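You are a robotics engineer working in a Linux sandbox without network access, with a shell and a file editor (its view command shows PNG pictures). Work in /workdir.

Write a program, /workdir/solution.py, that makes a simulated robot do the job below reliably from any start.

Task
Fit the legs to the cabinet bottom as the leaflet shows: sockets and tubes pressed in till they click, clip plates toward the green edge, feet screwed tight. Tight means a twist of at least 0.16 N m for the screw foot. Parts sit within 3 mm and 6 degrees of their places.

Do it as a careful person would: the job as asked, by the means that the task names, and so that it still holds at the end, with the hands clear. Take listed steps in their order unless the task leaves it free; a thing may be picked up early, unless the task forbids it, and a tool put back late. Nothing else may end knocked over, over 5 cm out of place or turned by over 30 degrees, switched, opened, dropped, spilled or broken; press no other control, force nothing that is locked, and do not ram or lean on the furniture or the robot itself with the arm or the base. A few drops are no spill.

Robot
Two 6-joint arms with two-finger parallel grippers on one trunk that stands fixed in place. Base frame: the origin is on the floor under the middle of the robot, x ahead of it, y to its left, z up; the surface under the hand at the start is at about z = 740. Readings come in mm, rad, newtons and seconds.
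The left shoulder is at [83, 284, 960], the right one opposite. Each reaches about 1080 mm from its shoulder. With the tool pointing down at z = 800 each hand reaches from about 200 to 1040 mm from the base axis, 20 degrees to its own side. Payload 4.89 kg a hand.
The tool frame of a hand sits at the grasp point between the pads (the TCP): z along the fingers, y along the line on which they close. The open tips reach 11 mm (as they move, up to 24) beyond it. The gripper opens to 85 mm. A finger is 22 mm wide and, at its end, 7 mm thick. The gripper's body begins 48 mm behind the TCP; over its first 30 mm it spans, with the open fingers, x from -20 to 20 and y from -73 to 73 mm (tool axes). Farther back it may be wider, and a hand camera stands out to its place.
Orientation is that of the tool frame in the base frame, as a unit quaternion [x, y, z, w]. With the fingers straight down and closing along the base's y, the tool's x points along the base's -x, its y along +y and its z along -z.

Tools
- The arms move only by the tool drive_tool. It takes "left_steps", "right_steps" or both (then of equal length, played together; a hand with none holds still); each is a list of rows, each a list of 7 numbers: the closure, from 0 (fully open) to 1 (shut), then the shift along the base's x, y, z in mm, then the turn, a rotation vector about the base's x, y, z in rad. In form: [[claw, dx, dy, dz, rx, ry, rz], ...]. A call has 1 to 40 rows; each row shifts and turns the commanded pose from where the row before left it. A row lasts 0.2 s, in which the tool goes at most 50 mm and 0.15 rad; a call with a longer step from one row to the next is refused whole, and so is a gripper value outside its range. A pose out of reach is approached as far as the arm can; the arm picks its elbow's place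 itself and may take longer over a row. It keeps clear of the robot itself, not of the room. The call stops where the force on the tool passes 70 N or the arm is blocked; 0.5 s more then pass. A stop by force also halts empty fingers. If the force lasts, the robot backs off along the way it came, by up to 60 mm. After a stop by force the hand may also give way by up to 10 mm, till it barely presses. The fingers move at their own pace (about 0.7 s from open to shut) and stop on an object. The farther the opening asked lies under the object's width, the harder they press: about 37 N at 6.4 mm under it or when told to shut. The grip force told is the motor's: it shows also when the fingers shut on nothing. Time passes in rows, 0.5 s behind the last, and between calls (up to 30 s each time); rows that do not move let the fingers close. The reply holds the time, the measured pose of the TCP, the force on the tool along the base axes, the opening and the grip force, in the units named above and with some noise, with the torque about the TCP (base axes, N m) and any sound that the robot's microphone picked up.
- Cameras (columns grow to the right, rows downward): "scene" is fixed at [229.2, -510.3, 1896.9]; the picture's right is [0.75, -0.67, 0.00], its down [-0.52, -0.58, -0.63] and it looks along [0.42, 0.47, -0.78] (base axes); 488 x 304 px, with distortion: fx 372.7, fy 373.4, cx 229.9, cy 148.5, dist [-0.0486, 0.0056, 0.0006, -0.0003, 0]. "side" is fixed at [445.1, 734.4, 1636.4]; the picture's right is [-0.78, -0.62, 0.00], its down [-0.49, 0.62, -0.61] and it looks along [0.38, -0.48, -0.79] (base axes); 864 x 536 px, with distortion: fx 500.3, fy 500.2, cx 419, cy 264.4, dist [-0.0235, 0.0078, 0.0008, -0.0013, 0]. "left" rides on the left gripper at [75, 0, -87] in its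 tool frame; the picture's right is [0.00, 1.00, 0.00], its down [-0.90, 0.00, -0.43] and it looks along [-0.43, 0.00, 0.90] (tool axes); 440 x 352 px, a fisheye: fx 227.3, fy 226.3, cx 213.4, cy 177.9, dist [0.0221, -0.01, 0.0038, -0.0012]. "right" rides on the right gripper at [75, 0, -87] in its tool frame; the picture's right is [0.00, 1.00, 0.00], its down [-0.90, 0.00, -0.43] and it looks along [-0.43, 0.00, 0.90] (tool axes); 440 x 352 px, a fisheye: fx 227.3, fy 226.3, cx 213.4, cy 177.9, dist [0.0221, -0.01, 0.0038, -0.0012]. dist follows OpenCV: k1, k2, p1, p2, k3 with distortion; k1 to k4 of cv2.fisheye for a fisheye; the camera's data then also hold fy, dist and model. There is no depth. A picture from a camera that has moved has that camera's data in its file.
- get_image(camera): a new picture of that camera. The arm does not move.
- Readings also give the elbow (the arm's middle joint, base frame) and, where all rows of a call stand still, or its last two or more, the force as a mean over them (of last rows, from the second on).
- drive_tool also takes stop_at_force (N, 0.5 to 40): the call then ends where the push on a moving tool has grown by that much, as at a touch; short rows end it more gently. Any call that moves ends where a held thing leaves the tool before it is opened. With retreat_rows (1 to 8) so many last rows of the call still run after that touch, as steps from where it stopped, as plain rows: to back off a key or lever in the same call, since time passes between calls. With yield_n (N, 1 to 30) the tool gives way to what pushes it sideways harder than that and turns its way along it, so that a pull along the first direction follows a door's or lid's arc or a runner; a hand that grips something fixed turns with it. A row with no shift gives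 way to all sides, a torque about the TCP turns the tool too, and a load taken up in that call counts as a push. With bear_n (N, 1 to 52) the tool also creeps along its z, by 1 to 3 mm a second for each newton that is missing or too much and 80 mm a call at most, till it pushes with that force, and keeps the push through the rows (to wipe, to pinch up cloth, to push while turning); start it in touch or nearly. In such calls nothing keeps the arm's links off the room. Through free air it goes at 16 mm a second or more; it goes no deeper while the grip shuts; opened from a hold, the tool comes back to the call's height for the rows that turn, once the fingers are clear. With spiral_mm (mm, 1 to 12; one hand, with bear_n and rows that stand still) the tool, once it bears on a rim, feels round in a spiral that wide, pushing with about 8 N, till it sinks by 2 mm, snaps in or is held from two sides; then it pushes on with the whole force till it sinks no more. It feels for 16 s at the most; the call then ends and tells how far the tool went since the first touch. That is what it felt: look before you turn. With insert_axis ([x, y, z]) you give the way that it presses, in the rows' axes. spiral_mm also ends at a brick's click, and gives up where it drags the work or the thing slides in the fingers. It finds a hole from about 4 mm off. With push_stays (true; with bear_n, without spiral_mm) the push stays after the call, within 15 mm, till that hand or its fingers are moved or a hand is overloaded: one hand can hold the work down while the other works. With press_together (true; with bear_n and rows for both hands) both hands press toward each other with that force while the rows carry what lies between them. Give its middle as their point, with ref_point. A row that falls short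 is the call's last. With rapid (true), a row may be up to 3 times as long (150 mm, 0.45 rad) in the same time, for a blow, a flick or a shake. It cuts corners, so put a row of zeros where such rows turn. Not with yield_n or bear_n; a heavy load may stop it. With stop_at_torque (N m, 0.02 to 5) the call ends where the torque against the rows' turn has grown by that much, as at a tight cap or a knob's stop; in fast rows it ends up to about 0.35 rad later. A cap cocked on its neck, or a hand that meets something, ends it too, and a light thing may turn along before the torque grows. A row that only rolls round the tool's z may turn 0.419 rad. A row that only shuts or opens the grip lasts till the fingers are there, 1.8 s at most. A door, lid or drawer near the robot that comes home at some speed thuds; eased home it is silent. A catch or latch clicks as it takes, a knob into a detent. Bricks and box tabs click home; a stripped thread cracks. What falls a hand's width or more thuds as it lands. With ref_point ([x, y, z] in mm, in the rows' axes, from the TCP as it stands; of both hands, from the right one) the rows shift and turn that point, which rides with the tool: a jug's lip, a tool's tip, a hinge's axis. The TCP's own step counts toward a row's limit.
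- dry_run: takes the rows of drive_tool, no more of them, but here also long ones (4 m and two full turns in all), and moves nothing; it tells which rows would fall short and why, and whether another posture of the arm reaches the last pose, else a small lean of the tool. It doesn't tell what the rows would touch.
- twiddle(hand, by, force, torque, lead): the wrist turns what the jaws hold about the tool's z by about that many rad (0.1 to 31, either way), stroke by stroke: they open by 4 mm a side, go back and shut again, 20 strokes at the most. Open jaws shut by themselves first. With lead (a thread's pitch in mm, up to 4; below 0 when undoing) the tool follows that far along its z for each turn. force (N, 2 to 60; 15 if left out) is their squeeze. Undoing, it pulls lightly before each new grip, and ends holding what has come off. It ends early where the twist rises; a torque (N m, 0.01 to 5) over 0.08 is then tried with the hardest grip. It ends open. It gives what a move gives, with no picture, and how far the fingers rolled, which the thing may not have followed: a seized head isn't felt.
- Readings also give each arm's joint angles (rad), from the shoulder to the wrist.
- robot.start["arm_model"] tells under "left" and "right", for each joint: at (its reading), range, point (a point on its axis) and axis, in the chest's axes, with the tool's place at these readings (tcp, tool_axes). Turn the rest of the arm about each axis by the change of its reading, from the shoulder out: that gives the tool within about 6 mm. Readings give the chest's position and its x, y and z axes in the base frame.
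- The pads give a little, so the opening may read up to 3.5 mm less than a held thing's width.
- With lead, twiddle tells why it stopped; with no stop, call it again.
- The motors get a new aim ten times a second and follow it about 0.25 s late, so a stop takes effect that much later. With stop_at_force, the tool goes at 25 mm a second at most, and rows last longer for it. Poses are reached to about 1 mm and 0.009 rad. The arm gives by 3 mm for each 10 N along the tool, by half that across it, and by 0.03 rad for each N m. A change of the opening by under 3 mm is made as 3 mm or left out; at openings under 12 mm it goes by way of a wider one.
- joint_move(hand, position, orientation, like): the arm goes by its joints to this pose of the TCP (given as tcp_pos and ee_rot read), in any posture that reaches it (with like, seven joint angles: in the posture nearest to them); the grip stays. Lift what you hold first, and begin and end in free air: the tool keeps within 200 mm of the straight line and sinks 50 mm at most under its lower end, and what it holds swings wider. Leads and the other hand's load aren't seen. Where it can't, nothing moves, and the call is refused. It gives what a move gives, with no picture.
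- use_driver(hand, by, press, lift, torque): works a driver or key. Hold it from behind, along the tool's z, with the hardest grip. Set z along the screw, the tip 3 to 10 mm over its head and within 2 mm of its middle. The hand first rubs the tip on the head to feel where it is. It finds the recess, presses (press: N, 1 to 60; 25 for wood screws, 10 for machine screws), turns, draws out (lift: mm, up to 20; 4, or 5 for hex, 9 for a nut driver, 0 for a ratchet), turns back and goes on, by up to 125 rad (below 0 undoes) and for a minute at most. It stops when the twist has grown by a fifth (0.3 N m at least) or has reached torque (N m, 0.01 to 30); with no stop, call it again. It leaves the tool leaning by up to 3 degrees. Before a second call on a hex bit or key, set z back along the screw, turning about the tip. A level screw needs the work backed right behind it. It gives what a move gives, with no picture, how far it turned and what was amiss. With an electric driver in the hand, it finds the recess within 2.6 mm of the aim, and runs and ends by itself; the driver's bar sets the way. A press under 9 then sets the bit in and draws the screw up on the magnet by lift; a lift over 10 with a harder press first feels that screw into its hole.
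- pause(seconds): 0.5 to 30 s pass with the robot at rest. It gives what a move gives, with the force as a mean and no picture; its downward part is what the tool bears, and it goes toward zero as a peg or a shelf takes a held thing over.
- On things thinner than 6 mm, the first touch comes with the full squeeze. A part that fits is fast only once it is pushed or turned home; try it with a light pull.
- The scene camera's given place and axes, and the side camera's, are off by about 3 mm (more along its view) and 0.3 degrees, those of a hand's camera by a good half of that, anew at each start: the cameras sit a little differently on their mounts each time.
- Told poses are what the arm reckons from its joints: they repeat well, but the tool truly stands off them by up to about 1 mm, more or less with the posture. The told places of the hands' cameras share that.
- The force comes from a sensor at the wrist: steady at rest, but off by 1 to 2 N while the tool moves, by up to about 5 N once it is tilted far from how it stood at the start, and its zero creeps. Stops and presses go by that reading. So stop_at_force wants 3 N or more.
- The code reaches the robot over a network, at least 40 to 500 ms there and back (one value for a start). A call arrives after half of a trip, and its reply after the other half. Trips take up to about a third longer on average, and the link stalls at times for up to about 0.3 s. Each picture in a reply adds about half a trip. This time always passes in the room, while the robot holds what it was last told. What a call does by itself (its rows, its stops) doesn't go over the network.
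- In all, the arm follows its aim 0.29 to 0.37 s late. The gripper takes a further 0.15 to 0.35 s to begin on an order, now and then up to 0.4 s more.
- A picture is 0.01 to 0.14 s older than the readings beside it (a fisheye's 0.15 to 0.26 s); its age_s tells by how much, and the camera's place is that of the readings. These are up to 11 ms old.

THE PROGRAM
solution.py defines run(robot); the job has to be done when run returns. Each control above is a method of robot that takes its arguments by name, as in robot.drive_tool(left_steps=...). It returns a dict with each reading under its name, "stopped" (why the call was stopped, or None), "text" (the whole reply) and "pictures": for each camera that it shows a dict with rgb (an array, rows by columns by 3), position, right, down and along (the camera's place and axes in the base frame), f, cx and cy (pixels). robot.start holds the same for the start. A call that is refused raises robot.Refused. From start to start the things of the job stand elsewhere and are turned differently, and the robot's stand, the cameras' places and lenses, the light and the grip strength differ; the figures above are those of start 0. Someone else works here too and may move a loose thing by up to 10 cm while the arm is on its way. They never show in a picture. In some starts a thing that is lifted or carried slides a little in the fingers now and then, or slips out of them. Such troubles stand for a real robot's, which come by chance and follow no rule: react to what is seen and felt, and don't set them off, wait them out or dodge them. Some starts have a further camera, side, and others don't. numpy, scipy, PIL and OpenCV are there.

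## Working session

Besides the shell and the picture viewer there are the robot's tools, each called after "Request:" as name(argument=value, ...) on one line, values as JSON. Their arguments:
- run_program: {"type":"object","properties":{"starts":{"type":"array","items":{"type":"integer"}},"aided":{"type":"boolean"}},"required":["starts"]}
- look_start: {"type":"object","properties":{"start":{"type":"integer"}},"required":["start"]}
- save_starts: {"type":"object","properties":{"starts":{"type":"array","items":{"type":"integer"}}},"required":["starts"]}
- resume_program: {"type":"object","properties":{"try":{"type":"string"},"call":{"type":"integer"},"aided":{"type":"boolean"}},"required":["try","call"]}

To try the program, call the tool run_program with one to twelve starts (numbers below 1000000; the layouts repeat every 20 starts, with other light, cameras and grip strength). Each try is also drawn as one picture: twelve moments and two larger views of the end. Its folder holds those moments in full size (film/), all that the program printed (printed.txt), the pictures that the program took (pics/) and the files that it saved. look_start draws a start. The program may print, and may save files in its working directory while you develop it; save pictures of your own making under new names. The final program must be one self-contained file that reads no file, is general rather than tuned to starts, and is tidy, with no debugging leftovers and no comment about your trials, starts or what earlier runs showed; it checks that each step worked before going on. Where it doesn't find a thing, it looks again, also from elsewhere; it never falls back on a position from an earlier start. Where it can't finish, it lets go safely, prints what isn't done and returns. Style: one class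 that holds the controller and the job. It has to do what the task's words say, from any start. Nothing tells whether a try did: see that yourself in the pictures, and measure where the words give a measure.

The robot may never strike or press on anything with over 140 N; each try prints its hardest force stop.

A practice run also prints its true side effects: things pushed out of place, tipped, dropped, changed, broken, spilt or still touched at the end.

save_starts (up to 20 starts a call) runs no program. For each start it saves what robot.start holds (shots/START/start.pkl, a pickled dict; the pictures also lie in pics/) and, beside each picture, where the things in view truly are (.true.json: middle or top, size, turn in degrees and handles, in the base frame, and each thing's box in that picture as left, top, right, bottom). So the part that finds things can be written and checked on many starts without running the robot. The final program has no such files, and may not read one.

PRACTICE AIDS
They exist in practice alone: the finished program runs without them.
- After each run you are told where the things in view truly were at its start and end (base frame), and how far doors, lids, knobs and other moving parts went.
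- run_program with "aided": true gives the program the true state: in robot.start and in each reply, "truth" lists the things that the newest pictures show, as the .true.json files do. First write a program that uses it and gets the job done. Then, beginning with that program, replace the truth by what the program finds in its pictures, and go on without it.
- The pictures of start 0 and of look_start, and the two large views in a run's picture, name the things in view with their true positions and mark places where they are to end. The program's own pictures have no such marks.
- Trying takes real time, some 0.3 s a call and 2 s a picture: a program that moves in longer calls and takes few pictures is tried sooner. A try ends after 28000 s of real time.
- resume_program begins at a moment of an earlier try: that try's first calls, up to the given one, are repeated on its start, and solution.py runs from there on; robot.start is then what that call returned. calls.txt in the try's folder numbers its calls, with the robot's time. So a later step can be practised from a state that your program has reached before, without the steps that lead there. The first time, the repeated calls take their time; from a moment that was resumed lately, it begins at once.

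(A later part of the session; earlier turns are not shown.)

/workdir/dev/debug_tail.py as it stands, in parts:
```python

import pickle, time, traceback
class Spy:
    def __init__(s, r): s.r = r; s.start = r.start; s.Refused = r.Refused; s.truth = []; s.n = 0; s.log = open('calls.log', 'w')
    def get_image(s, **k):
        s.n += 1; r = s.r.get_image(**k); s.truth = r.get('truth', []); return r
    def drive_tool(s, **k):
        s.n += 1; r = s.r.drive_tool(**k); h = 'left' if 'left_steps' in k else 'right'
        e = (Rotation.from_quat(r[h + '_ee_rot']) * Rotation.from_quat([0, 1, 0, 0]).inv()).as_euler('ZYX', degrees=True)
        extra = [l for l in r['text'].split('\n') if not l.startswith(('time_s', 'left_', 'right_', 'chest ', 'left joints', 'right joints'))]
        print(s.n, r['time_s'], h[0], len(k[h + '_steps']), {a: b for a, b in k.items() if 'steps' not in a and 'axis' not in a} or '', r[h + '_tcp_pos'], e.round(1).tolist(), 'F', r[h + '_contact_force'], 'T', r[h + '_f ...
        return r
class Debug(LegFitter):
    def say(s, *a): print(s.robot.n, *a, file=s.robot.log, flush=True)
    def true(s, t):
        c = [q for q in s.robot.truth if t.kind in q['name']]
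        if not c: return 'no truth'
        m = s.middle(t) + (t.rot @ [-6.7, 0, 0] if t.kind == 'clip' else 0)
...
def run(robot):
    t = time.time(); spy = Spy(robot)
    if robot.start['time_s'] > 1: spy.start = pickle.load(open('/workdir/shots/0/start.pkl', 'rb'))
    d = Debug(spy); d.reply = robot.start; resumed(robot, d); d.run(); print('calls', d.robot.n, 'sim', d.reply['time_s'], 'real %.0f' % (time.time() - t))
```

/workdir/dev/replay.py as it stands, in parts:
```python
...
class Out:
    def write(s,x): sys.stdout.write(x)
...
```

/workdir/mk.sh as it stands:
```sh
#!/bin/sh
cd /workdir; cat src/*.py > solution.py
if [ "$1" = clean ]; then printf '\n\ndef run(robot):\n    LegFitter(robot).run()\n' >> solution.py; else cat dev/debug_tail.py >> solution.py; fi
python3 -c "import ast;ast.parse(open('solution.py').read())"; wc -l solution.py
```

```bash
cd /workdir; grep -E '^(31[0-9]|3[2-4][0-9]|35[0-5]) ' runs/015_start22/calls.log | cut -c1-200; grep -n 'force on the tool\|70 N' runs/015_start22/calls.log | cut -c1-300
```

```text
310 656.0 l 8  [876.2, 360.3, 948.3] [-0.1, -1.1, 0.1] F [-1.2, 0.6, -0.4] T 0.02 w 55.2 48.2 ['stops so far: 1, the hardest at 70 N']
311 657.5 l 4  [875.9, 360.3, 935.0] [-0.0, -1.1, 0.1] F [-1.2, 0.3, -0.3] T 0.01 w 55.2 47.9 ['stops so far: 1, the hardest at 70 N']
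312 660.5 l 11 {'stop_at_force': 4.0} [876.3, 360.4, 925.7] [-0.0, -1.1, 0.2] F [-1.1, 0.6, 0.9] T 0.02 w 55.2 48.3 ['stops so far: 1, the hardest at 70 N']
313 662.2 l 12 {'stop_at_force': 4.0} [876.2, 361.1, 921.1] [-0.1, -1.1, 0.1] F [-1.2, 0.5, 0.8] T 0.02 w 55.2 48.2 ['stops so far: 1, the hardest at 70 N', 'stopped in row 6 (left hand): the force on
314 665.0 l 10 {'bear_n': 10} [876.2, 361.0, 921.1] [-0.0, -1.1, 0.2] F [-1.6, 2.9, 9.0] T 0.02 w 55.2 48.9 ['stops so far: 1, the hardest at 70 N']
314 SET foot rear left rim False click False off [ 0.2  0.4 -1.2]
315 667.4 l 3  [876.2, 361.1, 921.1] [-0.0, -1.1, 0.2] F [-1.6, -0.1, 0.1] T 0.01 w 73.2 0.0 ['stops so far: 1, the hardest at 70 N']
316 669.1 l 5  [874.9, 360.5, 965.6] [0.0, -1.0, -0.3] F [-0.7, -0.1, -1.2] T 0.01 w 73.2 0.1 ['stops so far: 1, the hardest at 70 N']
317 670.7 l 4  [874.8, 361.2, 970.7] [-0.0, -1.6, 0.1] F [-1.0, 0.1, -0.2] T 0.02 w 73.2 0.0 ['stops so far: 1, the hardest at 70 N']
318 CHECK foot share 0.75 [-0.4  0.1 10.5] yaw 0.8
319 673.3 l 8  [877.5, 360.7, 971.0] [9.6, -0.1, 0.2] F [-0.8, 0.3, 0.5] T -0.01 w 73.2 0.0 ['stops so far: 1, the hardest at 70 N']
320 674.6 l 3  [877.5, 360.7, 971.0] [9.6, -0.1, 0.2] F [-1.2, 0.3, 0.5] T -0.01 w 73.2 0.0 ['stops so far: 1, the hardest at 70 N']
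321 CHECK foot share 0.73 [0.2 0.4 8.8] yaw 2.4
322 680.2 l 23  [877.7, 360.8, 955.2] [129.8, 0.0, 0.0] F [-1.6, 0.2, -0.3] T 0.03 w 73.2 0.0 ['stops so far: 1, the hardest at 70 N']
323 683.4 l 12 {'stop_at_force': 4.0} [877.8, 360.9, 917.3] [129.8, 0.0, 0.0] F [-1.3, 0.5, 0.6] T 0.02 w 73.2 0.1 ['stops so far: 1, the hardest at 70 N']
324 685.4 l 3  [877.0, 360.0, 917.7] [129.8, -0.0, 0.3] F [-2.8, -2.1, 1.4] T 0.03 w 55.2 48.5 ['stops so far: 1, the hardest at 70 N']
325 694.5 l 40 {'stop_at_torque': 0.1} [878.8, 362.6, 915.7] [-109.7, 0.1, 0.2] F [2.4, 2.3, 0.2] T 0.02 w 55.2 48.6 ['stops so far: 1, the hardest at 70 N']
325 STROKE left 5.24 -110.06 0.0 [2.4 2.3 0.2]
326 696.7 l 3  [878.8, 362.7, 915.7] [-109.7, 0.1, 0.2] F [-1.1, 0.1, -0.3] T 0.01 w 74.5 0.2 ['stops so far: 1, the hardest at 70 N']
327 703.8 l 32  [877.6, 360.9, 915.1] [130.1, 0.2, 0.1] F [-0.9, 0.5, -0.2] T 0.01 w 74.5 0.0 ['stops so far: 1, the hardest at 70 N']
328 706.4 l 3  [878.2, 361.4, 915.9] [130.1, 0.1, -0.0] F [-0.6, 0.7, 2.2] T 0.01 w 55.5 48.1 ['stops so far: 1, the hardest at 70 N']
329 717.6 l 40 {'stop_at_torque': 0.1} [878.2, 361.2, 913.7] [-110.1, 0.2, -0.0] F [-1.2, 1.0, 3.2] T 0.05 w 55.5 48.5 ['stops so far: 1, the hardest at 70 N']
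329 STROKE left 7.24 -110.06 0.04 [-1.2  1.   3.2]
330 719.3 l 3  [878.1, 361.3, 912.8] [-109.6, 0.2, -0.0] F [-1.1, 0.0, 0.0] T 0.02 w 74.0 0.0 ['stops so far: 1, the hardest at 70 N']
331 726.5 l 32  [878.0, 360.5, 913.1] [130.3, -0.2, 0.1] F [-0.9, 0.4, -0.9] T 0.02 w 74.0 0.1 ['stops so far: 1, the hardest at 70 N']
332 728.4 l 3  [878.3, 361.0, 913.8] [130.5, -0.3, -0.0] F [2.3, -0.1, 0.9] T 0.02 w 55.2 48.4 ['stops so far: 1, the hardest at 70 N']
333 742.0 l 40 {'stop_at_torque': 0.1} [878.2, 361.5, 912.0] [-109.6, -0.2, 0.0] F [1.1, 3.1, 2.9] T 0.07 w 55.2 48.1 ['stops so far: 1, the hardest at 70 N']
333 STROKE left 9.24 -110.06 0.05 [1.1 3.1 2.9]
334 744.4 l 3  [878.2, 361.6, 912.0] [-109.6, -0.2, 0.0] F [-0.9, 0.7, -0.3] T 0.02 w 74.5 0.1 ['stops so far: 1, the hardest at 70 N']
335 751.5 l 32  [878.0, 361.1, 910.9] [130.3, -0.1, -0.2] F [-1.3, -0.2, -0.4] T 0.01 w 74.5 0.0 ['stops so far: 1, the hardest at 70 N']
336 753.5 l 3  [878.2, 361.3, 911.4] [130.2, -0.1, -0.2] F [-1.0, -0.1, -0.6] T 0.04 w 55.2 48.5 ['stops so far: 1, the hardest at 70 N']
337 762.3 l 40 {'stop_at_torque': 0.1} [878.4, 361.3, 909.5] [-109.4, 0.0, -0.3] F [-2.0, 0.8, -0.3] T 0.06 w 55.2 47.9 ['stops so far: 1, the hardest at 70 N']
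337 STROKE left 11.24 -110.06 0.05 [-2.   0.8 -0.3]
338 764.0 l 3  [878.4, 361.3, 909.5] [-109.4, 0.0, -0.3] F [-1.7, 0.4, -0.4] T 0.03 w 74.5 0.1 ['stops so far: 1, the hardest at 70 N']
339 771.2 l 32  [878.3, 361.2, 909.0] [130.5, -0.0, -0.1] F [-1.2, 0.4, 0.4] T 0.02 w 74.5 0.0 ['stops so far: 1, the hardest at 70 N']
340 773.1 l 3  [878.4, 361.3, 909.5] [130.5, 0.0, -0.3] F [2.6, -0.3, 0.5] T 0.03 w 55.5 48.5 ['stops so far: 1, the hardest at 70 N']
341 785.9 l 40 {'stop_at_torque': 0.1} [878.4, 361.4, 907.3] [-109.4, -0.0, -0.2] F [-0.1, 2.9, 0.5] T 0.04 w 55.5 48.4 ['stops so far: 1, the hardest at 70 N']
341 STROKE left 12.0 -110.06 0.02 [-0.1  2.9  0.5]
342 787.6 l 3  [878.0, 360.4, 907.5] [-109.4, -0.0, -0.2] F [-1.2, 0.4, 0.1] T 0.01 w 74.0 0.0 ['stops so far: 1, the hardest at 70 N']
343 794.8 l 32  [878.2, 361.0, 908.3] [130.6, 0.0, 0.1] F [-1.5, 0.4, 0.3] T 0.02 w 74.0 0.1 ['stops so far: 1, the hardest at 70 N']
344 796.8 l 3  [878.3, 361.2, 908.7] [130.6, 0.0, 0.0] F [2.6, -0.3, 0.0] T 0.0 w 55.2 49.1 ['stops so far: 1, the hardest at 70 N']
345 810.8 l 40 {'stop_at_torque': 0.1} [878.2, 361.4, 907.1] [-89.5, 0.0, 0.0] F [-0.9, 1.2, 0.2] T -0.1 w 55.2 48.7 ['stops so far: 1, the hardest at 70 N', 'stopped in row 37 (left hand): the torque
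346 812.6 l 5  [878.2, 361.4, 907.1] [-92.8, 0.0, 0.0] F [0.4, 2.8, 0.7] T 0.17 w 55.2 48.4 ['stops so far: 1, the hardest at 70 N']
347 814.3 l 5  [878.3, 361.4, 907.0] [-95.4, -0.0, -0.2] F [0.0, 3.0, 0.1] T 0.2 w 55.2 48.2 ['stops so far: 1, the hardest at 70 N']
348 816.0 l 5  [878.3, 361.4, 907.0] [-97.3, 0.1, -0.1] F [-0.2, 3.6, 0.0] T 0.22 w 55.2 48.2 ['stops so far: 1, the hardest at 70 N']
349 817.8 l 5  [878.3, 361.4, 907.0] [-98.6, -0.0, -0.2] F [0.2, 3.2, -0.3] T 0.19 w 55.2 48.1 ['stops so far: 1, the hardest at 70 N']
350 819.5 l 5  [878.3, 361.4, 907.0] [-100.8, -0.0, -0.3] F [-0.1, 3.2, -0.7] T 0.24 w 55.2 48.3 ['stops so far: 1, the hardest at 70 N']
351 821.3 l 5  [878.3, 361.4, 907.0] [-101.9, -0.0, -0.3] F [0.3, 3.1, -0.4] T 0.26 w 55.2 48.7 ['stops so far: 1, the hardest at 70 N']
352 823.0 l 5  [878.3, 361.4, 907.0] [-103.1, -0.0, -0.3] F [0.6, 3.2, -0.1] T 0.28 w 55.2 48.3 ['stops so far: 1, the hardest at 70 N']
352 STROKE left 12.0 -104.01 0.26 [ 0.6  3.2 -0.1]
353 824.8 l 3  [877.7, 360.6, 908.0] [-103.6, 0.0, 0.2] F [-1.4, 0.4, -0.3] T 0.03 w 73.2 0.2 ['stops so far: 1, the hardest at 70 N']
354 826.5 l 5  [877.0, 360.6, 957.4] [-103.6, 0.0, 0.2] F [-1.1, 0.5, -0.3] T 0.01 w 73.2 0.1 ['stops so far: 1, the hardest at 70 N']
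355 CHECK foot share 0.76 [ 0.5 -0.5 -0.9] yaw 0.6
31:43 90.7 l 11 {'stop_at_force': 4.0} [877.1, 364.9, 794.9] [-0.6, -0.2, 0.2] F [0.0, 0.5, 0.0] T 0.01 w 42.0 48.5 ['stopped in row 11 (left hand): the force on the tool changed by as much as ']
33:45 95.0 l 11 {'stop_at_force': 4.0} [876.9, 364.9, 791.9] [-0.6, -0.2, 0.2] F [-1.1, 0.6, 1.0] T 0.0 w 42.0 48.9 ['stopped in row 5 (left hand): the force on the tool changed by as much as w']
35:47 97.7 l 10 {'stop_at_force': 4.0} [876.9, 364.9, 791.9] [-0.6, -0.2, 0.1] F [0.0, 0.8, -0.2] T 0.0 w 42.0 48.2 ['stopped in row 4 (left hand): the force on the tool changed by as much as w']
37:49 100.5 l 10 {'stop_at_force': 4.0} [877.0, 364.9, 791.9] [-0.6, -0.1, 0.1] F [-0.1, 0.9, 0.5] T -0.01 w 42.0 48.3 ['stopped in row 4 (left hand): the force on the tool changed by as much as w']
76:98 204.1 l 11 {'stop_at_force': 4.0} [713.4, 365.1, 794.8] [-0.5, -0.0, -0.1] F [-1.3, 0.7, 0.6] T 0.05 w 42.0 48.8 ['stopped in row 11 (left hand): the force on the tool changed by as much as ']
97:119 245.9 r 11 {'stop_at_force': 4.0} [876.3, -14.5, 793.6] [0.2, -5.0, 0.2] F [-0.2, -0.3, -0.2] T 0.04 w 42.0 48.4 ['stopped in row 10 (right hand): the force on the tool changed by as much as']
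99:121 250.3 r 11 {'stop_at_force': 4.0} [876.4, -14.4, 791.0] [0.2, -5.2, 0.2] F [-1.0, -1.1, 0.9] T 0.05 w 42.0 48.2 ['stopped in row 5 (right hand): the force on the tool changed by as much as ']
101:123 253.1 r 11 {'stop_at_force': 4.0} [876.5, -14.4, 791.0] [0.2, -5.0, 0.2] F [-0.3, -0.8, 0.7] T 0.03 w 42.0 47.9 ['stopped in row 4 (right hand): the force on the tool changed by as much as ']
121:143 290.9 r 11 {'stop_at_force': 4.0} [709.8, -14.6, 796.0] [-0.0, -14.7, 0.1] F [1.1, -0.5, 0.0] T 0.02 w 42.0 48.6 ['stopped in row 9 (right hand): the force on the tool changed by as much as ']
124:146 312.1 r 10 {'bear_n': 50.0} [712.3, -18.9, 786.5] [0.6, -15.3, -0.1] F [-3.5, -0.6, 2.5] T 0.11 w 42.0 48.8 ['heard: snap', 'stops so far: 1, the hardest at 70 N', 'stopped in row 5 (right hand): the force on the tool passed its limit at 70']
126:147 314.1 r 3  [713.3, -19.0, 786.5] [0.6, -15.3, -0.1] F [0.3, -0.3, -0.1] T 0.02 w 60.8 0.2 ['stops so far: 1, the hardest at 70 N']
127:148 315.8 r 5  [700.3, -18.9, 834.1] [0.6, -15.3, -0.1] F [0.4, -0.4, -0.2] T 0.01 w 60.8 0.0 ['stops so far: 1, the hardest at 70 N']
129:150 321.8 r 16  [505.0, -150.1, 1040.5] [0.1, -0.3, -0.1] F [0.4, -0.1, 0.3] T 0.03 w 60.8 0.0 ['stops so far: 1, the hardest at 70 N']
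130:151 326.6 l 20  [946.6, 524.6, 922.3] [0.0, -4.8, 0.0] F [-1.2, 0.2, 0.0] T 0.03 w 60.8 0.1 ['stops so far: 1, the hardest at 70 N']
131:152 327.9 l 3  [946.5, 524.6, 922.3] [0.0, -4.8, 0.0] F [-1.4, 0.2, 0.2] T 0.02 w 60.8 0.1 ['stops so far: 1, the hardest at 70 N']
132:154 329.8 l 4  [946.7, 524.4, 917.2] [0.0, -4.8, 0.0] F [-1.5, 0.1, -0.1] T 0.0 w 60.8 0.0 ['stops so far: 1, the hardest at 70 N']
134:156 331.6 l 4  [948.5, 524.7, 902.0] [0.0, -5.2, -0.1] F [-1.2, 0.1, 0.0] T 0.01 w 60.8 0.2 ['stops so far: 1, the hardest at 70 N']
135:157 335.6 l 16 {'stop_at_force': 4.0} [953.1, 524.3, 847.4] [0.0, -5.2, -0.1] F [-1.6, -0.1, 0.3] T 0.02 w 60.8 0.1 ['stops so far: 1, the hardest at 70 N']
136:158 337.5 l 3  [953.1, 524.3, 847.5] [0.0, -5.2, -0.1] F [-1.4, 0.4, 0.9] T 0.01 w 33.5 48.7 ['stops so far: 1, the hardest at 70 N']
137:159 339.1 l 4  [953.4, 524.3, 871.9] [0.0, -5.2, -0.1] F [-1.0, 0.2, -0.6] T 0.01 w 33.5 48.4 ['stops so far: 1, the hardest at 70 N']
138:160 342.2 l 12  [877.8, 290.8, 913.8] [-0.0, -5.0, 0.1] F [-0.9, 0.8, -0.7] T -0.01 w 33.5 48.8 ['stops so far: 1, the hardest at 70 N']
141:162 344.9 l 8  [877.6, 361.1, 912.7] [0.0, -4.2, -0.2] F [-1.4, 0.2, -0.7] T 0.01 w 33.5 48.4 ['stops so far: 1, the hardest at 70 N']
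142:163 346.5 l 4  [877.5, 361.1, 899.3] [0.0, -4.2, -0.2] F [-1.0, 0.3, -0.5] T 0.01 w 33.5 48.7 ['stops so far: 1, the hardest at 70 N']
143:164 349.4 l 11 {'stop_at_force': 4.0} [877.4, 361.1, 889.0] [0.0, -4.2, -0.2] F [-1.3, 0.5, -0.2] T 0.03 w 33.5 48.8 ['stops so far: 1, the hardest at 70 N']
144:165 351.6 l 7 {'stop_at_force': 4.0} [877.5, 361.0, 876.0] [0.0, -4.2, -0.2] F [-1.3, 0.4, 0.1] T 0.02 w 33.5 49.2 ['stops so far: 1, the hardest at 70 N']
145:166 353.6 l 13 {'stop_at_force': 4.0} [877.7, 361.3, 873.1] [0.0, -4.4, -0.1] F [-1.0, 0.3, 0.7] T 0.03 w 33.5 48.8 ['stops so far: 1, the hardest at 70 N', 'stopped in row 7 (left hand): the force on the tool changed by as much as w']
146:167 356.3 l 10 {'bear_n': 50.0} [878.7, 360.9, 867.6] [-0.1, -4.9, 0.2] F [-8.5, 0.1, 45.8] T -0.06 w 33.5 48.5 ['heard: snap', 'stops so far: 1, the hardest at 70 N']
148:168 359.1 l 3  [879.1, 360.9, 867.6] [-0.1, -5.0, 0.1] F [-1.4, -0.2, 0.0] T 0.01 w 52.0 0.1 ['stops so far: 1, the hardest at 70 N']
149:169 361.1 l 5  [872.9, 360.9, 889.9] [-0.1, -4.0, 0.0] F [-0.7, 0.2, -0.1] T 0.01 w 52.0 0.1 ['stops so far: 1, the hardest at 70 N']
150:170 362.6 l 4  [874.7, 361.3, 917.6] [-0.1, -5.0, -0.3] F [-1.5, 0.2, -0.6] T 0.01 w 52.0 0.0 ['stops so far: 1, the hardest at 70 N']
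152:172 368.2 l 16  [984.4, 605.1, 922.6] [-0.2, -20.1, -0.2] F [-1.0, 0.7, 0.3] T -0.02 w 52.0 0.0 ['stops so far: 1, the hardest at 70 N']
153:173 370.0 l 3  [984.5, 605.1, 922.6] [-0.2, -20.1, -0.2] F [-0.8, 0.9, 0.4] T -0.02 w 60.0 0.1 ['stops so far: 1, the hardest at 70 N']
154:175 371.7 l 4  [984.3, 605.1, 913.3] [-0.2, -20.1, -0.2] F [-1.0, 0.1, -0.1] T 0.02 w 60.0 0.0 ['stops so far: 1, the hardest at 70 N']
156:177 373.5 l 4  [989.5, 605.7, 898.9] [0.1, -20.0, 0.3] F [-0.4, 0.7, 0.1] T -0.02 w 60.0 0.0 ['stops so far: 1, the hardest at 70 N']
157:178 377.5 l 16 {'stop_at_force': 4.0} [1008.4, 605.1, 847.2] [0.1, -20.0, 0.3] F [-1.1, 0.5, 0.1] T 0.02 w 60.0 0.1 ['stops so far: 1, the hardest at 70 N']
158:179 379.6 l 3  [1008.3, 605.1, 847.3] [0.2, -20.0, 0.2] F [-1.3, 0.8, 0.6] T 0.0 w 33.5 48.2 ['stops so far: 1, the hardest at 70 N']
159:180 381.2 l 4  [1008.4, 605.3, 872.0] [0.2, -20.0, 0.3] F [-0.5, 0.7, -0.3] T -0.03 w 33.5 48.5 ['stops so far: 1, the hardest at 70 N']
160:181 385.1 l 16  [712.0, 286.9, 912.7] [0.4, -20.0, -0.1] F [-0.8, 0.2, -0.7] T 0.02 w 33.5 48.7 ['stops so far: 1, the hardest at 70 N']
163:183 387.7 l 8  [712.8, 360.7, 911.6] [0.2, -18.9, -0.0] F [-0.8, -0.1, -0.2] T 0.03 w 33.5 48.4 ['stops so far: 1, the hardest at 70 N']
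164:184 389.3 l 4  [713.1, 360.7, 899.0] [0.2, -18.9, -0.0] F [-0.6, 0.2, -1.0] T 0.03 w 33.5 48.9 ['stops so far: 1, the hardest at 70 N']
165:185 392.3 l 11 {'stop_at_force': 4.0} [712.8, 360.8, 889.6] [0.2, -18.9, -0.0] F [-0.5, 0.4, -0.6] T 0.02 w 33.5 48.7 ['stops so far: 1, the hardest at 70 N']
166:186 394.4 l 7 {'stop_at_force': 4.0} [712.9, 360.9, 876.8] [0.2, -18.9, -0.0] F [-0.9, 0.7, -0.2] T -0.01 w 33.5 48.6 ['stops so far: 1, the hardest at 70 N']
167:187 396.4 l 13 {'stop_at_force': 4.0} [712.9, 361.1, 872.6] [0.4, -18.9, -0.1] F [-0.6, 0.2, 1.2] T 0.04 w 33.5 48.9 ['stops so far: 1, the hardest at 70 N', 'stopped in row 6 (left hand): the force on the tool changed by as much as w']
168:188 399.1 l 10 {'bear_n': 50.0} [713.2, 360.8, 858.5] [0.2, -19.9, 0.1] F [-6.1, -1.0, 37.4] T 0.03 w 33.5 48.3 ['heard: snap', 'stops so far: 1, the hardest at 70 N']
170:189 401.7 l 3  [712.8, 360.8, 858.5] [0.3, -20.0, 0.1] F [-0.4, 0.4, 0.1] T 0.02 w 52.0 0.1 ['stops so far: 1, the hardest at 70 N']
171:190 403.5 l 5  [695.3, 360.5, 887.3] [0.4, -18.9, -0.3] F [-0.7, 0.0, 0.1] T 0.01 w 52.0 0.0 ['stops so far: 1, the hardest at 70 N']
172:191 405.0 l 4  [696.3, 360.8, 905.6] [0.2, -20.0, -0.0] F [-0.7, 0.6, -0.9] T -0.01 w 52.0 0.1 ['stops so far: 1, the hardest at 70 N']
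174:193 410.1 l 15  [504.7, 495.2, 1041.6] [-0.3, -0.0, -0.1] F [-1.1, 0.1, -0.1] T 0.03 w 52.0 0.0 ['stops so far: 1, the hardest at 70 N']
175:194 414.2 r 17  [884.9, -120.4, 920.7] [0.1, -10.2, -0.0] F [0.7, -0.4, 0.0] T 0.03 w 60.8 0.0 ['stops so far: 1, the hardest at 70 N']
176:195 415.6 r 3  [884.9, -120.4, 920.7] [0.1, -10.2, -0.0] F [0.5, -0.5, 0.0] T 0.04 w 60.8 0.0 ['stops so far: 1, the hardest at 70 N']
177:197 417.3 r 4  [885.0, -120.6, 914.7] [0.1, -10.2, -0.0] F [0.1, -0.7, -0.1] T 0.06 w 60.8 0.0 ['stops so far: 1, the hardest at 70 N']
179:199 419.1 r 4  [887.6, -119.7, 899.8] [0.1, -10.2, -0.0] F [0.6, -0.7, -0.1] T 0.04 w 60.8 0.1 ['stops so far: 1, the hardest at 70 N']
180:200 423.0 r 16 {'stop_at_force': 4.0} [897.2, -120.6, 846.1] [0.1, -10.2, -0.0] F [0.2, -0.7, 0.2] T 0.04 w 60.8 0.1 ['stops so far: 1, the hardest at 70 N']
< truncated lines 107-336 >
...465 1153.3 r 3  [878.2, -20.1, 914.4] [69.9, -10.0, 0.0] F [-0.9, -2.8, -0.3] T 0.06 w 54.8 48.6 ['stops so far: 1, the hardest at 70 N']
473:466 1158.5 r 16 {'stop_at_torque': 0.1} [877.5, -18.6, 913.7] [-19.9, -10.0, 0.0] F [1.4, -0.3, 2.5] T 0.06 w 54.8 48.5 ['stops so far: 1, the hardest at 70 N']
475:467 1160.2 r 3  [878.3, -19.0, 912.9] [-19.9, -10.0, -0.1] F [0.9, -0.2, 0.2] T 0.03 w 74.0 0.1 ['stops so far: 1, the hardest at 70 N']
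476:468 1163.8 r 14  [879.1, -19.8, 913.2] [70.0, -10.1, -0.2] F [1.3, 0.0, -0.3] T 0.06 w 74.0 0.1 ['stops so far: 1, the hardest at 70 N']
477:469 1165.7 r 3  [878.7, -19.6, 913.6] [70.0, -10.1, -0.2] F [1.0, 0.0, -0.2] T 0.06 w 54.8 48.4 ['stops so far: 1, the hardest at 70 N']
478:470 1170.9 r 16 {'stop_at_torque': 0.1} [878.4, -18.9, 912.8] [-19.8, -10.2, -0.2] F [4.3, 2.6, 0.2] T 0.04 w 54.8 48.9 ['stops so far: 1, the hardest at 70 N']
480:471 1172.7 r 3  [878.4, -18.0, 912.9] [-19.8, -10.2, -0.1] F [0.8, -0.6, 0.1] T 0.04 w 74.0 0.1 ['stops so far: 1, the hardest at 70 N']
481:472 1176.2 r 14  [879.1, -20.2, 912.4] [70.0, -10.0, -0.1] F [1.2, 0.1, -0.3] T 0.08 w 74.0 0.0 ['stops so far: 1, the hardest at 70 N']
482:473 1178.2 r 3  [878.6, -19.9, 912.8] [69.9, -10.0, -0.1] F [1.3, 0.1, -0.5] T 0.08 w 54.8 48.8 ['stops so far: 1, the hardest at 70 N']
483:474 1182.5 r 16 {'stop_at_torque': 0.1} [878.1, -18.9, 912.0] [-19.9, -10.1, -0.2] F [1.4, -0.7, -0.1] T 0.05 w 54.8 48.1 ['stops so far: 1, the hardest at 70 N']
485:475 1184.3 r 3  [878.1, -18.9, 912.1] [-19.9, -10.1, -0.2] F [1.0, -0.6, 0.0] T 0.04 w 74.0 0.1 ['stops so far: 1, the hardest at 70 N']
486:476 1187.8 r 14  [878.8, -19.6, 911.3] [70.1, -9.9, -0.2] F [1.0, -0.4, -0.1] T 0.06 w 74.0 0.2 ['stops so far: 1, the hardest at 70 N']
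487:477 1189.8 r 3  [878.7, -19.5, 911.5] [70.1, -9.9, -0.2] F [0.9, -0.2, -0.1] T 0.06 w 54.8 48.6 ['stops so far: 1, the hardest at 70 N']
488:478 1194.6 r 16 {'stop_at_torque': 0.1} [878.3, -19.0, 910.8] [-20.0, -10.1, -0.3] F [-0.4, -2.7, 0.0] T 0.05 w 54.8 48.4 ['stops so far: 1, the hardest at 70 N']
490:479 1196.3 r 3  [878.4, -18.4, 911.0] [-20.1, -10.0, 0.0] F [1.2, -0.6, 0.2] T 0.04 w 74.0 0.0 ['stops so far: 1, the hardest at 70 N']
491:480 1199.9 r 14  [878.4, -20.1, 911.4] [69.6, -9.8, 0.2] F [1.3, -0.1, 0.0] T 0.09 w 74.0 0.1 ['stops so far: 1, the hardest at 70 N']
492:481 1201.8 r 3  [878.2, -20.0, 911.7] [70.2, -9.9, 0.2] F [4.5, 1.3, 1.3] T 0.04 w 54.8 48.8 ['stops so far: 1, the hardest at 70 N']
493:482 1205.8 r 16 {'stop_at_torque': 0.1} [878.0, -19.1, 910.8] [-19.9, -10.0, 0.2] F [1.3, -0.4, 2.8] T 0.06 w 54.8 48.4 ['stops so far: 1, the hardest at 70 N']
495:483 1207.7 r 3  [878.0, -18.7, 909.9] [-19.9, -10.0, 0.2] F [1.1, -0.5, -0.3] T 0.03 w 74.0 0.0 ['stops so far: 1, the hardest at 70 N']
496:484 1211.2 r 14  [878.9, -19.9, 910.0] [70.0, -10.0, 0.0] F [0.9, -0.4, -0.3] T 0.07 w 74.0 0.1 ['stops so far: 1, the hardest at 70 N']
497:485 1213.6 r 3  [878.6, -19.6, 910.3] [70.0, -10.0, 0.0] F [0.9, -0.1, -0.2] T 0.07 w 54.8 48.4 ['stops so far: 1, the hardest at 70 N']
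498:486 1217.6 r 16 {'stop_at_torque': 0.1} [878.3, -19.2, 909.7] [-20.0, -10.0, -0.1] F [4.4, -1.0, 0.0] T 0.06 w 54.8 48.9 ['stops so far: 1, the hardest at 70 N']
500:487 1219.5 r 3  [878.1, -18.7, 909.6] [-20.0, -10.0, -0.1] F [1.0, -0.3, 0.1] T 0.03 w 74.0 0.1 ['stops so far: 1, the hardest at 70 N']
501:488 1223.1 r 14  [878.7, -20.2, 909.3] [69.8, -9.9, -0.1] F [1.3, -0.4, -0.3] T 0.08 w 74.0 0.1 ['stops so far: 1, the hardest at 70 N']
502:489 1225.1 r 3  [878.5, -20.1, 909.6] [69.8, -9.9, 0.1] F [1.5, -0.1, -0.4] T 0.08 w 54.8 48.5 ['stops so far: 1, the hardest at 70 N']
503:490 1229.0 r 16 {'stop_at_torque': 0.1} [877.9, -18.9, 909.0] [-20.1, -10.0, 0.0] F [0.2, -0.5, 0.4] T 0.04 w 54.8 48.3 ['stops so far: 1, the hardest at 70 N']
505:491 1230.8 r 3  [878.3, -18.2, 908.7] [-20.1, -10.0, 0.0] F [0.7, -0.6, 0.1] T 0.04 w 74.0 0.1 ['stops so far: 1, the hardest at 70 N']
506:492 1234.3 r 14  [878.9, -20.1, 908.8] [70.2, -10.0, -0.2] F [1.3, -0.2, -0.7] T 0.08 w 74.0 0.0 ['stops so far: 1, the hardest at 70 N']
507:493 1236.3 r 3  [878.6, -19.9, 909.2] [70.1, -10.0, -0.1] F [1.3, 0.0, 1.9] T 0.07 w 54.8 48.6 ['stops so far: 1, the hardest at 70 N']
508:494 1240.2 r 16 {'stop_at_torque': 0.1} [878.1, -19.0, 908.5] [-19.9, -10.1, -0.3] F [0.0, -3.2, 2.7] T 0.08 w 54.8 48.2 ['stops so far: 1, the hardest at 70 N']
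510:495 1242.0 r 3  [878.1, -18.5, 907.9] [-19.9, -10.0, 0.0] F [1.0, -0.6, 0.0] T 0.04 w 74.0 0.1 ['stops so far: 1, the hardest at 70 N']
511:496 1245.6 r 14  [878.8, -20.0, 908.1] [70.2, -10.1, -0.1] F [0.9, 0.0, -0.5] T 0.05 w 74.0 0.1 ['stops so far: 1, the hardest at 70 N']
512:497 1248.1 r 3  [878.8, -19.9, 908.4] [70.1, -10.1, -0.1] F [0.7, 0.1, -0.7] T 0.06 w 54.8 48.7 ['stops so far: 1, the hardest at 70 N']
513:498 1252.9 r 16 {'stop_at_torque': 0.1} [878.3, -19.0, 907.5] [-20.0, -10.1, -0.2] F [-1.1, -3.7, 2.5] T 0.06 w 54.8 48.7 ['stops so far: 1, the hardest at 70 N']
515:499 1255.1 r 3  [878.3, -19.1, 907.6] [-20.0, -10.1, -0.2] F [0.9, -0.2, -0.2] T 0.02 w 74.0 0.1 ['stops so far: 1, the hardest at 70 N']
516:500 1258.6 r 14  [878.7, -20.2, 907.5] [69.9, -9.8, -0.2] F [1.0, -0.3, -0.6] T 0.06 w 74.0 0.0 ['stops so far: 1, the hardest at 70 N']
517:501 1261.2 r 3  [878.7, -20.2, 907.8] [69.9, -9.8, -0.2] F [0.7, -0.2, -0.6] T 0.06 w 54.8 49.0 ['stops so far: 1, the hardest at 70 N']
518:502 1265.2 r 16 {'stop_at_torque': 0.1} [878.0, -19.5, 907.2] [4.2, -9.9, -0.2] F [1.5, -0.6, 0.6] T -0.09 w 54.8 48.8 ['stops so far: 1, the hardest at 70 N', 'stopped in row 13 (right hand): the torque grew by the amount asked; the co']
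519:503 1266.9 r 5  [878.0, -19.5, 907.2] [0.6, -9.9, -0.1] F [2.8, 0.4, 0.5] T 0.2 w 54.8 48.2 ['stops so far: 1, the hardest at 70 N']
520:504 1268.7 r 5  [878.0, -19.5, 907.1] [-2.3, -9.9, -0.1] F [2.6, 0.3, 0.1] T 0.23 w 54.8 48.5 ['stops so far: 1, the hardest at 70 N']
521:505 1270.4 r 5  [878.0, -19.4, 907.1] [-4.6, -9.9, -0.1] F [2.4, 0.8, 0.1] T 0.28 w 54.8 49.5 ['stops so far: 1, the hardest at 70 N']
522:506 1272.2 r 5  [878.0, -19.4, 907.1] [-5.4, -9.9, -0.1] F [2.3, -0.1, 0.1] T 0.25 w 54.8 48.6 ['stops so far: 1, the hardest at 70 N']
523:507 1274.0 r 5  [878.0, -19.4, 907.1] [-7.1, -9.9, -0.1] F [0.7, -2.9, 0.3] T 0.29 w 54.8 48.7 ['stops so far: 1, the hardest at 70 N']
524:508 1275.7 r 5  [878.0, -19.4, 907.1] [-8.3, -9.9, -0.1] F [2.4, 0.9, 0.0] T 0.28 w 54.8 48.5 ['stops so far: 1, the hardest at 70 N']
525:509 1277.5 r 5  [878.0, -19.4, 907.1] [-9.3, -9.9, -0.1] F [2.7, 0.8, -0.1] T 0.31 w 54.8 48.3 ['stops so far: 1, the hardest at 70 N']
526:510 1279.2 r 5  [878.0, -19.3, 907.1] [-10.3, -9.9, -0.0] F [0.3, -2.6, 0.2] T 0.29 w 54.8 49.0 ['stops so far: 1, the hardest at 70 N']
527:511 1281.0 r 5  [878.0, -19.3, 907.1] [-11.4, -9.9, -0.0] F [0.2, -2.7, 0.4] T 0.34 w 54.8 48.5 ['stops so far: 1, the hardest at 70 N']
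529:512 1282.7 r 3  [878.4, -18.0, 907.2] [-11.9, -9.9, -0.1] F [1.1, -0.3, 0.1] T 0.04 w 73.2 0.0 ['stops so far: 1, the hardest at 70 N']
530:513 1284.5 r 5  [869.3, -16.6, 956.6] [-11.9, -9.9, -0.1] F [0.7, -0.2, -0.6] T 0.01 w 73.2 0.0 ['stops so far: 1, the hardest at 70 N']
532:515 1289.0 r 14  [622.4, -236.5, 921.0] [-39.8, -5.1, 0.3] F [1.0, 0.0, -0.2] T 0.03 w 73.2 0.1 ['stops so far: 1, the hardest at 70 N']
533:516 1290.8 r 3  [622.4, -236.5, 921.0] [-39.8, -5.1, 0.3] F [0.8, 0.0, -0.2] T 0.03 w 82.0 0.0 ['stops so far: 1, the hardest at 70 N']
534:518 1292.7 r 5  [622.7, -236.6, 849.7] [-39.8, -5.1, 0.3] F [1.0, 0.1, -0.2] T 0.03 w 82.0 0.1 ['stops so far: 1, the hardest at 70 N']
536:520 1294.5 r 4  [623.7, -236.8, 834.5] [-39.8, -5.1, 0.3] F [0.7, -0.4, -0.3] T 0.03 w 82.0 0.0 ['stops so far: 1, the hardest at 70 N']
537:521 1298.5 r 16 {'stop_at_force': 4.0} [627.8, -240.0, 780.2] [-39.8, -5.1, 0.3] F [0.9, -0.2, 0.1] T 0.03 w 82.0 0.1 ['stops so far: 1, the hardest at 70 N']
538:522 1300.4 r 3  [627.7, -239.9, 779.7] [-39.8, -5.1, -0.3] F [0.9, -0.5, 0.4] T 0.01 w 55.5 48.7 ['stops so far: 1, the hardest at 70 N']
539:523 1302.0 r 4  [627.8, -239.6, 804.3] [-39.8, -5.1, -0.3] F [0.5, 0.1, -1.4] T 0.02 w 55.5 48.6 ['stops so far: 1, the hardest at 70 N']
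540:524 1307.6 r 24  [689.0, 51.1, 946.3] [19.9, -5.0, 0.2] F [0.8, -0.4, -0.7] T 0.04 w 55.5 48.4 ['stops so far: 1, the hardest at 70 N']
543:526 1310.3 r 8  [712.4, -21.4, 946.6] [20.0, -6.2, -0.0] F [1.0, 0.2, -0.7] T 0.04 w 55.5 48.7 ['stops so far: 1, the hardest at 70 N']
544:527 1311.8 r 4  [712.2, -21.3, 933.4] [20.0, -6.2, -0.0] F [0.8, 0.0, 0.0] T 0.04 w 55.5 48.9 ['stops so far: 1, the hardest at 70 N']
545:528 1314.8 r 11 {'stop_at_force': 4.0} [712.3, -20.7, 924.0] [20.0, -6.3, 0.1] F [1.6, 0.8, 1.0] T 0.06 w 55.5 48.4 ['stops so far: 1, the hardest at 70 N']
546:529 1316.3 r 12 {'stop_at_force': 4.0} [712.1, -20.6, 919.8] [20.0, -6.1, -0.0] F [1.8, 0.0, 0.2] T 0.06 w 55.5 48.8 ['stops so far: 1, the hardest at 70 N', 'stopped in row 5 (right hand): the force on the tool changed by as much as ']
547:530 1319.1 r 10 {'bear_n': 10} [712.1, -20.6, 919.8] [20.0, -6.2, -0.0] F [1.3, 1.9, 9.3] T 0.04 w 55.5 49.0 ['stops so far: 1, the hardest at 70 N']
549:531 1321.2 r 3  [712.1, -20.5, 919.8] [20.0, -6.2, -0.0] F [1.4, -0.5, 0.0] T 0.05 w 74.0 0.0 ['stops so far: 1, the hardest at 70 N']
550:532 1323.0 r 5  [707.1, -23.2, 963.9] [20.0, -6.2, -0.0] F [1.3, -0.3, -1.2] T 0.04 w 74.0 0.0 ['stops so far: 1, the hardest at 70 N']
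551:533 1324.6 r 4  [707.3, -22.2, 969.6] [20.0, -6.2, -0.0] F [1.3, -0.2, -1.0] T 0.01 w 74.0 0.1 ['stops so far: 1, the hardest at 70 N']
553:535 1327.0 r 7  [714.9, -20.6, 969.4] [20.0, 0.0, 0.0] F [0.7, -0.3, -0.4] T 0.04 w 74.0 0.0 ['stops so far: 1, the hardest at 70 N']
554:536 1328.3 r 3  [714.9, -20.6, 969.5] [20.0, 0.0, 0.0] F [0.6, -0.4, -0.5] T 0.04 w 74.0 0.0 ['stops so far: 1, the hardest at 70 N']
556:538 1333.9 r 23  [714.9, -20.6, 955.3] [140.0, -0.2, 0.2] F [0.6, -0.1, -0.1] T 0.06 w 74.0 0.0 ['stops so far: 1, the hardest at 70 N']
557:539 1337.1 r 12 {'stop_at_force': 4.0} [715.1, -20.5, 918.6] [140.0, -0.2, 0.2] F [0.7, -0.1, 0.1] T 0.05 w 74.0 0.0 ['stops so far: 1, the hardest at 70 N']
558:540 1339.0 r 3  [714.8, -20.8, 919.0] [140.0, -0.1, 0.3] F [-0.5, -3.2, -0.2] T 0.04 w 55.2 48.9 ['stops so far: 1, the hardest at 70 N']
559:541 1350.2 r 40 {'stop_at_torque': 0.1} [715.8, -18.4, 916.9] [-99.7, 0.1, 0.4] F [4.4, 3.1, -0.5] T 0.03 w 55.2 49.2 ['stops so far: 1, the hardest at 70 N']
561:542 1352.6 r 3  [715.8, -18.4, 916.8] [-99.7, 0.1, 0.4] F [0.9, -0.5, -0.5] T 0.04 w 74.5 0.0 ['stops so far: 1, the hardest at 70 N']
562:543 1359.7 r 32  [715.2, -20.3, 917.0] [140.5, -0.2, 0.1] F [0.7, 0.0, -0.3] T 0.01 w 74.5 0.1 ['stops so far: 1, the hardest at 70 N']
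563:544 1362.3 r 3  [715.4, -20.0, 917.4] [140.5, -0.2, 0.1] F [0.9, -0.1, 2.3] T 0.01 w 55.5 48.6 ['stops so far: 1, the hardest at 70 N']
564:545 1376.7 r 40 {'stop_at_torque': 0.1} [715.5, -20.0, 915.3] [-99.5, -0.3, 0.0] F [1.3, -0.3, 2.6] T 0.08 w 55.5 49.0 ['stops so far: 1, the hardest at 70 N']
566:546 1378.4 r 3  [715.2, -20.1, 914.4] [-99.5, -0.3, 0.0] F [1.3, -0.3, -0.1] T 0.03 w 74.0 0.0 ['stops so far: 1, the hardest at 70 N']
567:547 1385.6 r 32  [715.0, -20.2, 914.4] [140.5, -0.3, -0.0] F [1.3, -0.2, 0.0] T 0.03 w 74.0 0.1 ['stops so far: 1, the hardest at 70 N']
568:548 1387.6 r 3  [715.2, -19.9, 914.8] [140.5, -0.3, -0.0] F [1.5, -0.1, -0.3] T 0.03 w 55.5 48.6 ['stops so far: 1, the hardest at 70 N']
569:549 1401.1 r 40 {'stop_at_torque': 0.1} [715.4, -20.2, 913.1] [-99.3, -0.3, -0.1] F [1.1, 0.1, -0.4] T 0.05 w 55.2 48.6 ['stops so far: 1, the hardest at 70 N']
571:550 1403.0 r 3  [715.4, -20.2, 913.1] [-99.3, -0.3, -0.1] F [1.3, -0.3, -0.2] T 0.04 w 74.5 0.0 ['stops so far: 1, the hardest at 70 N']
572:551 1410.2 r 32  [715.4, -20.2, 912.7] [140.7, -0.1, -0.1] F [0.9, -0.1, -0.8] T 0.02 w 74.5 0.0 ['stops so far: 1, the hardest at 70 N']
573:552 1412.2 r 3  [715.5, -20.1, 913.0] [140.6, -0.1, -0.1] F [1.2, -0.2, -0.5] T 0.02 w 55.2 48.9 ['stops so far: 1, the hardest at 70 N']
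574:553 1424.5 r 40 {'stop_at_torque': 0.1} [715.4, -19.8, 910.9] [-99.3, -0.2, -0.1] F [1.3, -0.2, -0.2] T 0.03 w 55.2 48.6 ['stops so far: 1, the hardest at 70 N']
576:554 1426.3 r 3  [715.3, -19.8, 910.9] [-99.3, -0.2, -0.1] F [1.0, -0.3, -0.1] T 0.01 w 74.5 0.1 ['stops so far: 1, the hardest at 70 N']
577:555 1433.4 r 32  [715.2, -20.6, 910.4] [140.7, -0.3, -0.0] F [1.1, -0.4, -0.7] T 0.03 w 74.5 0.0 ['stops so far: 1, the hardest at 70 N']
578:556 1435.4 r 3  [715.5, -20.2, 910.9] [140.7, -0.3, -0.0] F [1.3, 0.0, 2.3] T 0.02 w 55.5 48.4 ['stops so far: 1, the hardest at 70 N']
579:557 1449.8 r 40 {'stop_at_torque': 0.1} [715.5, -19.9, 909.1] [-99.0, -0.4, -0.0] F [2.1, 0.3, 3.2] T 0.07 w 55.5 48.5 ['stops so far: 1, the hardest at 70 N']
581:558 1451.5 r 3  [715.1, -20.1, 908.7] [-99.0, -0.4, -0.0] F [1.4, 0.0, 0.0] T 0.03 w 74.0 0.0 ['stops so far: 1, the hardest at 70 N']
582:559 1458.7 r 32  [715.4, -20.4, 908.7] [140.7, -0.4, -0.1] F [1.4, 0.1, 0.0] T 0.04 w 74.0 0.1 ['stops so far: 1, the hardest at 70 N']
583:560 1461.0 r 3  [715.7, -19.9, 909.2] [140.7, -0.4, -0.1] F [1.5, 0.4, 2.5] T 0.04 w 55.2 47.1 ['stops so far: 1, the hardest at 70 N']
584:561 1469.6 r 40 {'stop_at_torque': 0.1} [715.4, -20.1, 907.2] [-80.3, -0.5, -0.2] F [1.7, 0.3, -0.1] T -0.1 w 55.2 49.1 ['stops so far: 1, the hardest at 70 N', 'stopped in row 37 (right hand): the torque grew by the amount asked; the co']
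585:562 1471.4 r 5  [715.4, -20.1, 907.2] [-83.4, -0.1, -0.2] F [2.0, 0.6, 0.0] T 0.16 w 55.2 48.2 ['stops so far: 1, the hardest at 70 N']
586:563 1473.1 r 5  [715.4, -20.1, 907.2] [-86.8, 0.0, -0.3] F [1.3, 0.2, -0.3] T 0.19 w 55.2 48.9 ['stops so far: 1, the hardest at 70 N']
587:564 1474.9 r 5  [715.4, -20.1, 907.1] [-89.7, 0.0, -0.3] F [1.2, -0.3, -0.2] T 0.25 w 55.2 48.8 ['stops so far: 1, the hardest at 70 N']
588:565 1476.6 r 5  [715.4, -20.1, 907.1] [-91.0, -0.0, -0.3] F [1.2, -0.3, -0.6] T 0.27 w 55.2 49.1 ['stops so far: 1, the hardest at 70 N']
589:566 1478.4 r 5  [715.4, -20.1, 907.1] [-91.9, -0.0, -0.3] F [1.2, -0.5, -0.5] T 0.3 w 55.2 48.7 ['stops so far: 1, the hardest at 70 N']
591:567 1480.1 r 3  [715.4, -20.1, 907.1] [-92.4, -0.0, -0.3] F [1.2, -0.2, -0.5] T 0.03 w 73.5 0.0 ['stops so far: 1, the hardest at 70 N']
592:568 1481.9 r 5  [714.9, -20.4, 957.1] [-92.4, 0.0, 0.0] F [0.8, -0.3, -0.6] T 0.02 w 73.5 0.1 ['stops so far: 1, the hardest at 70 N']
594:570 1483.2 l 2  [505.7, 495.1, 1041.7] [0.0, -0.1, -0.3] F [-0.3, 0.5, -0.1] T 0.02 w 73.2 0.0 ['stops so far: 1, the hardest at 70 N']
595:571 1484.4 r 2  [714.9, -20.3, 957.0] [-92.4, 0.0, 0.0] F [1.0, 0.0, -0.4] T 0.02 w 73.5 0.1 ['stops so far: 1, the hardest at 70 N']
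596:572 1489.2 r 20  [505.9, -155.7, 1040.3] [-0.0, 0.1, -0.2] F [1.8, -0.2, -0.6] T 0.03 w 73.5 0.0 ['stops so far: 1, the hardest at 70 N']
```

```bash
cd /workdir; python3 - <<'E'
s=open('dev/debug_tail.py').read()
s=s.replace("if not l.startswith(('time_s',","if not l.startswith(('stops so far', 'time_s',")
s=s.replace("""file=s.log, flush=True)
        return r
""","""file=s.log, flush=True)
        if OPT.get('watch'):
            T = s.r.get_image(camera='scene').get('truth', []); s.n += 1
            print('   W', [(q['name'].split()[-1][:4], *[int(c) for c in q['centre']], int(q['yaw'])) for q in T if any(w in q['name'] for w in OPT['watch']) and q['centre'][2] > OPT.get('above', 0)], file=s.log, flush=True)
        if s.n > OPT.get('calls', 1e9): raise SystemExit
        return r
""")
s=s.replace("import pickle, time, traceback\n","import pickle, time, traceback\nOPT = eval(open('/workdir/dev/opt.txt').read())\n")
s=s.replace("d.run(); print(","\n    try: d.run()\n    except SystemExit: pass\n    print(")
open('dev/debug_tail.py','w').write(s)
E
echo "dict(watch=['clip','panel'],calls=90)" > dev/opt.txt; echo /workdir/runs/015_start22/look0318.pkl > dev/resume.txt; ./mk.sh; tail -5 solution.py
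```

```text
1471 solution.py
    if robot.start['time_s'] > 1: spy.start = pickle.load(open('/workdir/shots/0/start.pkl', 'rb'))
    d = Debug(spy); d.reply = robot.start; resumed(robot, d); 
    try: d.run()
    except SystemExit: pass
    print('calls', d.robot.n, 'sim', d.reply['time_s'], 'real %.0f' % (time.time() - t))
```

Request:
resume_program(try="015_start22", call=317, aided=true)

```text
start 22: the program ran to its end; ended at 858 s after 92 calls; force stops 1, the hardest at 70 N; side effects: lg foot2 is still touched; picture: runs/016_start22/film.png
truly, at the start (base frame, mm): kickboard clip middle [864.0, 473.0, 749.0], turned -102.0 degrees; kickboard clip middle [860.0, -203.0, 749.0], turned -37.0 degrees; peg socket middle [737.0, 474.0, 760.0], turned -90.0 degrees; leg tube middle [954.0, 525.0, 802.0], turned -72.0 degrees; screw foot middle [639.0, 513.0, 760.0], turned -104.0 degrees; peg socket middle [771.0, -135.0, 760.0], turned -90.0 degrees; leg tube middle [898.0, -121.0, 802.0], turned -86.0 degrees; screw foot middle [693.0, -149.0, 760.0], turned -83.0 degrees; peg socket middle [848.0, 637.0, 760.0], turned -127.0 degrees; leg tube middle [1010.0, 606.0, 802.0], turned -120.0 degrees; screw foot middle [691.0, 614.0, 760.0], turned -101.0 degrees; peg socket middle [759.0, -243.0, 760.0], turned -40.0 degrees; leg tube middle [1020.0, -220.0, 802.0], turned -79.0 degrees; screw foot middle [629.0, -241.0, 760.0], turned -64.0 degrees; cabinet bottom panel middle [794.0, 175.0, 749.0], turned -90.0 degrees
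truly, at the end (base frame, mm): kickboard clip middle [708.0, 361.0, 797.0], turned -90.0 degrees; kickboard clip middle [709.0, -20.0, 797.0], turned -90.0 degrees; peg socket middle [878.0, 361.0, 768.0], turned -90.0 degrees; leg tube middle [878.0, 361.0, 826.0], turned -72.0 degrees; screw foot middle [878.0, 361.0, 888.0], turned -98.0 degrees; peg socket middle [879.0, -19.0, 768.0], turned -90.0 degrees; leg tube middle [879.0, -19.0, 826.0], turned -76.0 degrees; screw foot middle [693.0, -149.0, 760.0], turned -83.0 degrees; peg socket middle [714.0, 361.0, 768.0], turned -90.0 degrees; leg tube middle [714.0, 361.0, 826.0], turned -120.0 degrees; screw foot middle [713.0, 286.0, 926.0], turned -101.0 degrees; peg socket middle [715.0, -19.0, 768.0], turned 0.0 degrees; leg tube middle [715.0, -19.0, 826.0], turned -33.0 degrees; screw foot middle [629.0, -241.0, 760.0], turned -64.0 degrees; cabinet bottom panel middle [795.0, 171.0, 749.0], turned -90.0 degrees; leg leaflet middle [1105.0, 267.0, 873.0], turned -91.0 degrees
calls 92 sim 853.4 real 347
```

```bash
cd /workdir; grep -v '^   W' runs/016_start22/calls.log | awk '{print $1,$2,$3,$4}' > /tmp/a; grep '^   W' runs/016_start22/calls.log | uniq -c | cut -c1-150 | head -40
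```

```text
      5    W [('clip', 706, 360, 797, -90), ('clip', 708, -20, 797, -90), ('pane', 794, 171, 749, -90)]
     12    W [('clip', 708, 361, 797, -90), ('clip', 709, -19, 797, -90), ('pane', 796, 171, 749, -90)]
      3    W [('clip', 708, 361, 797, -90), ('clip', 709, -20, 797, -90), ('pane', 796, 171, 749, -90)]
     16    W [('clip', 708, 361, 797, -90), ('clip', 709, -20, 797, -90), ('pane', 795, 171, 749, -90)]
      7    W [('clip', 708, 361, 797, -90), ('clip', 709, -20, 797, -90)]
      1    W [('clip', 708, 361, 797, -90), ('clip', 709, -20, 797, -90), ('pane', 795, 171, 749, -90)]
```

```bash
cd /workdir; cat > solution.py <<'E'
def run(robot):
    print(robot.start['time_s'])
E
sed -n '338,346p' runs/015_start22/calls.txt | cut -c1-100
```

```text
338 764.0 s drive_tool
339 771.2 s drive_tool
340 773.1 s drive_tool
341 785.9 s drive_tool
342 787.6 s drive_tool
343 794.8 s drive_tool
344 796.8 s drive_tool
345 810.8 s drive_tool
346 812.6 s drive_tool
```

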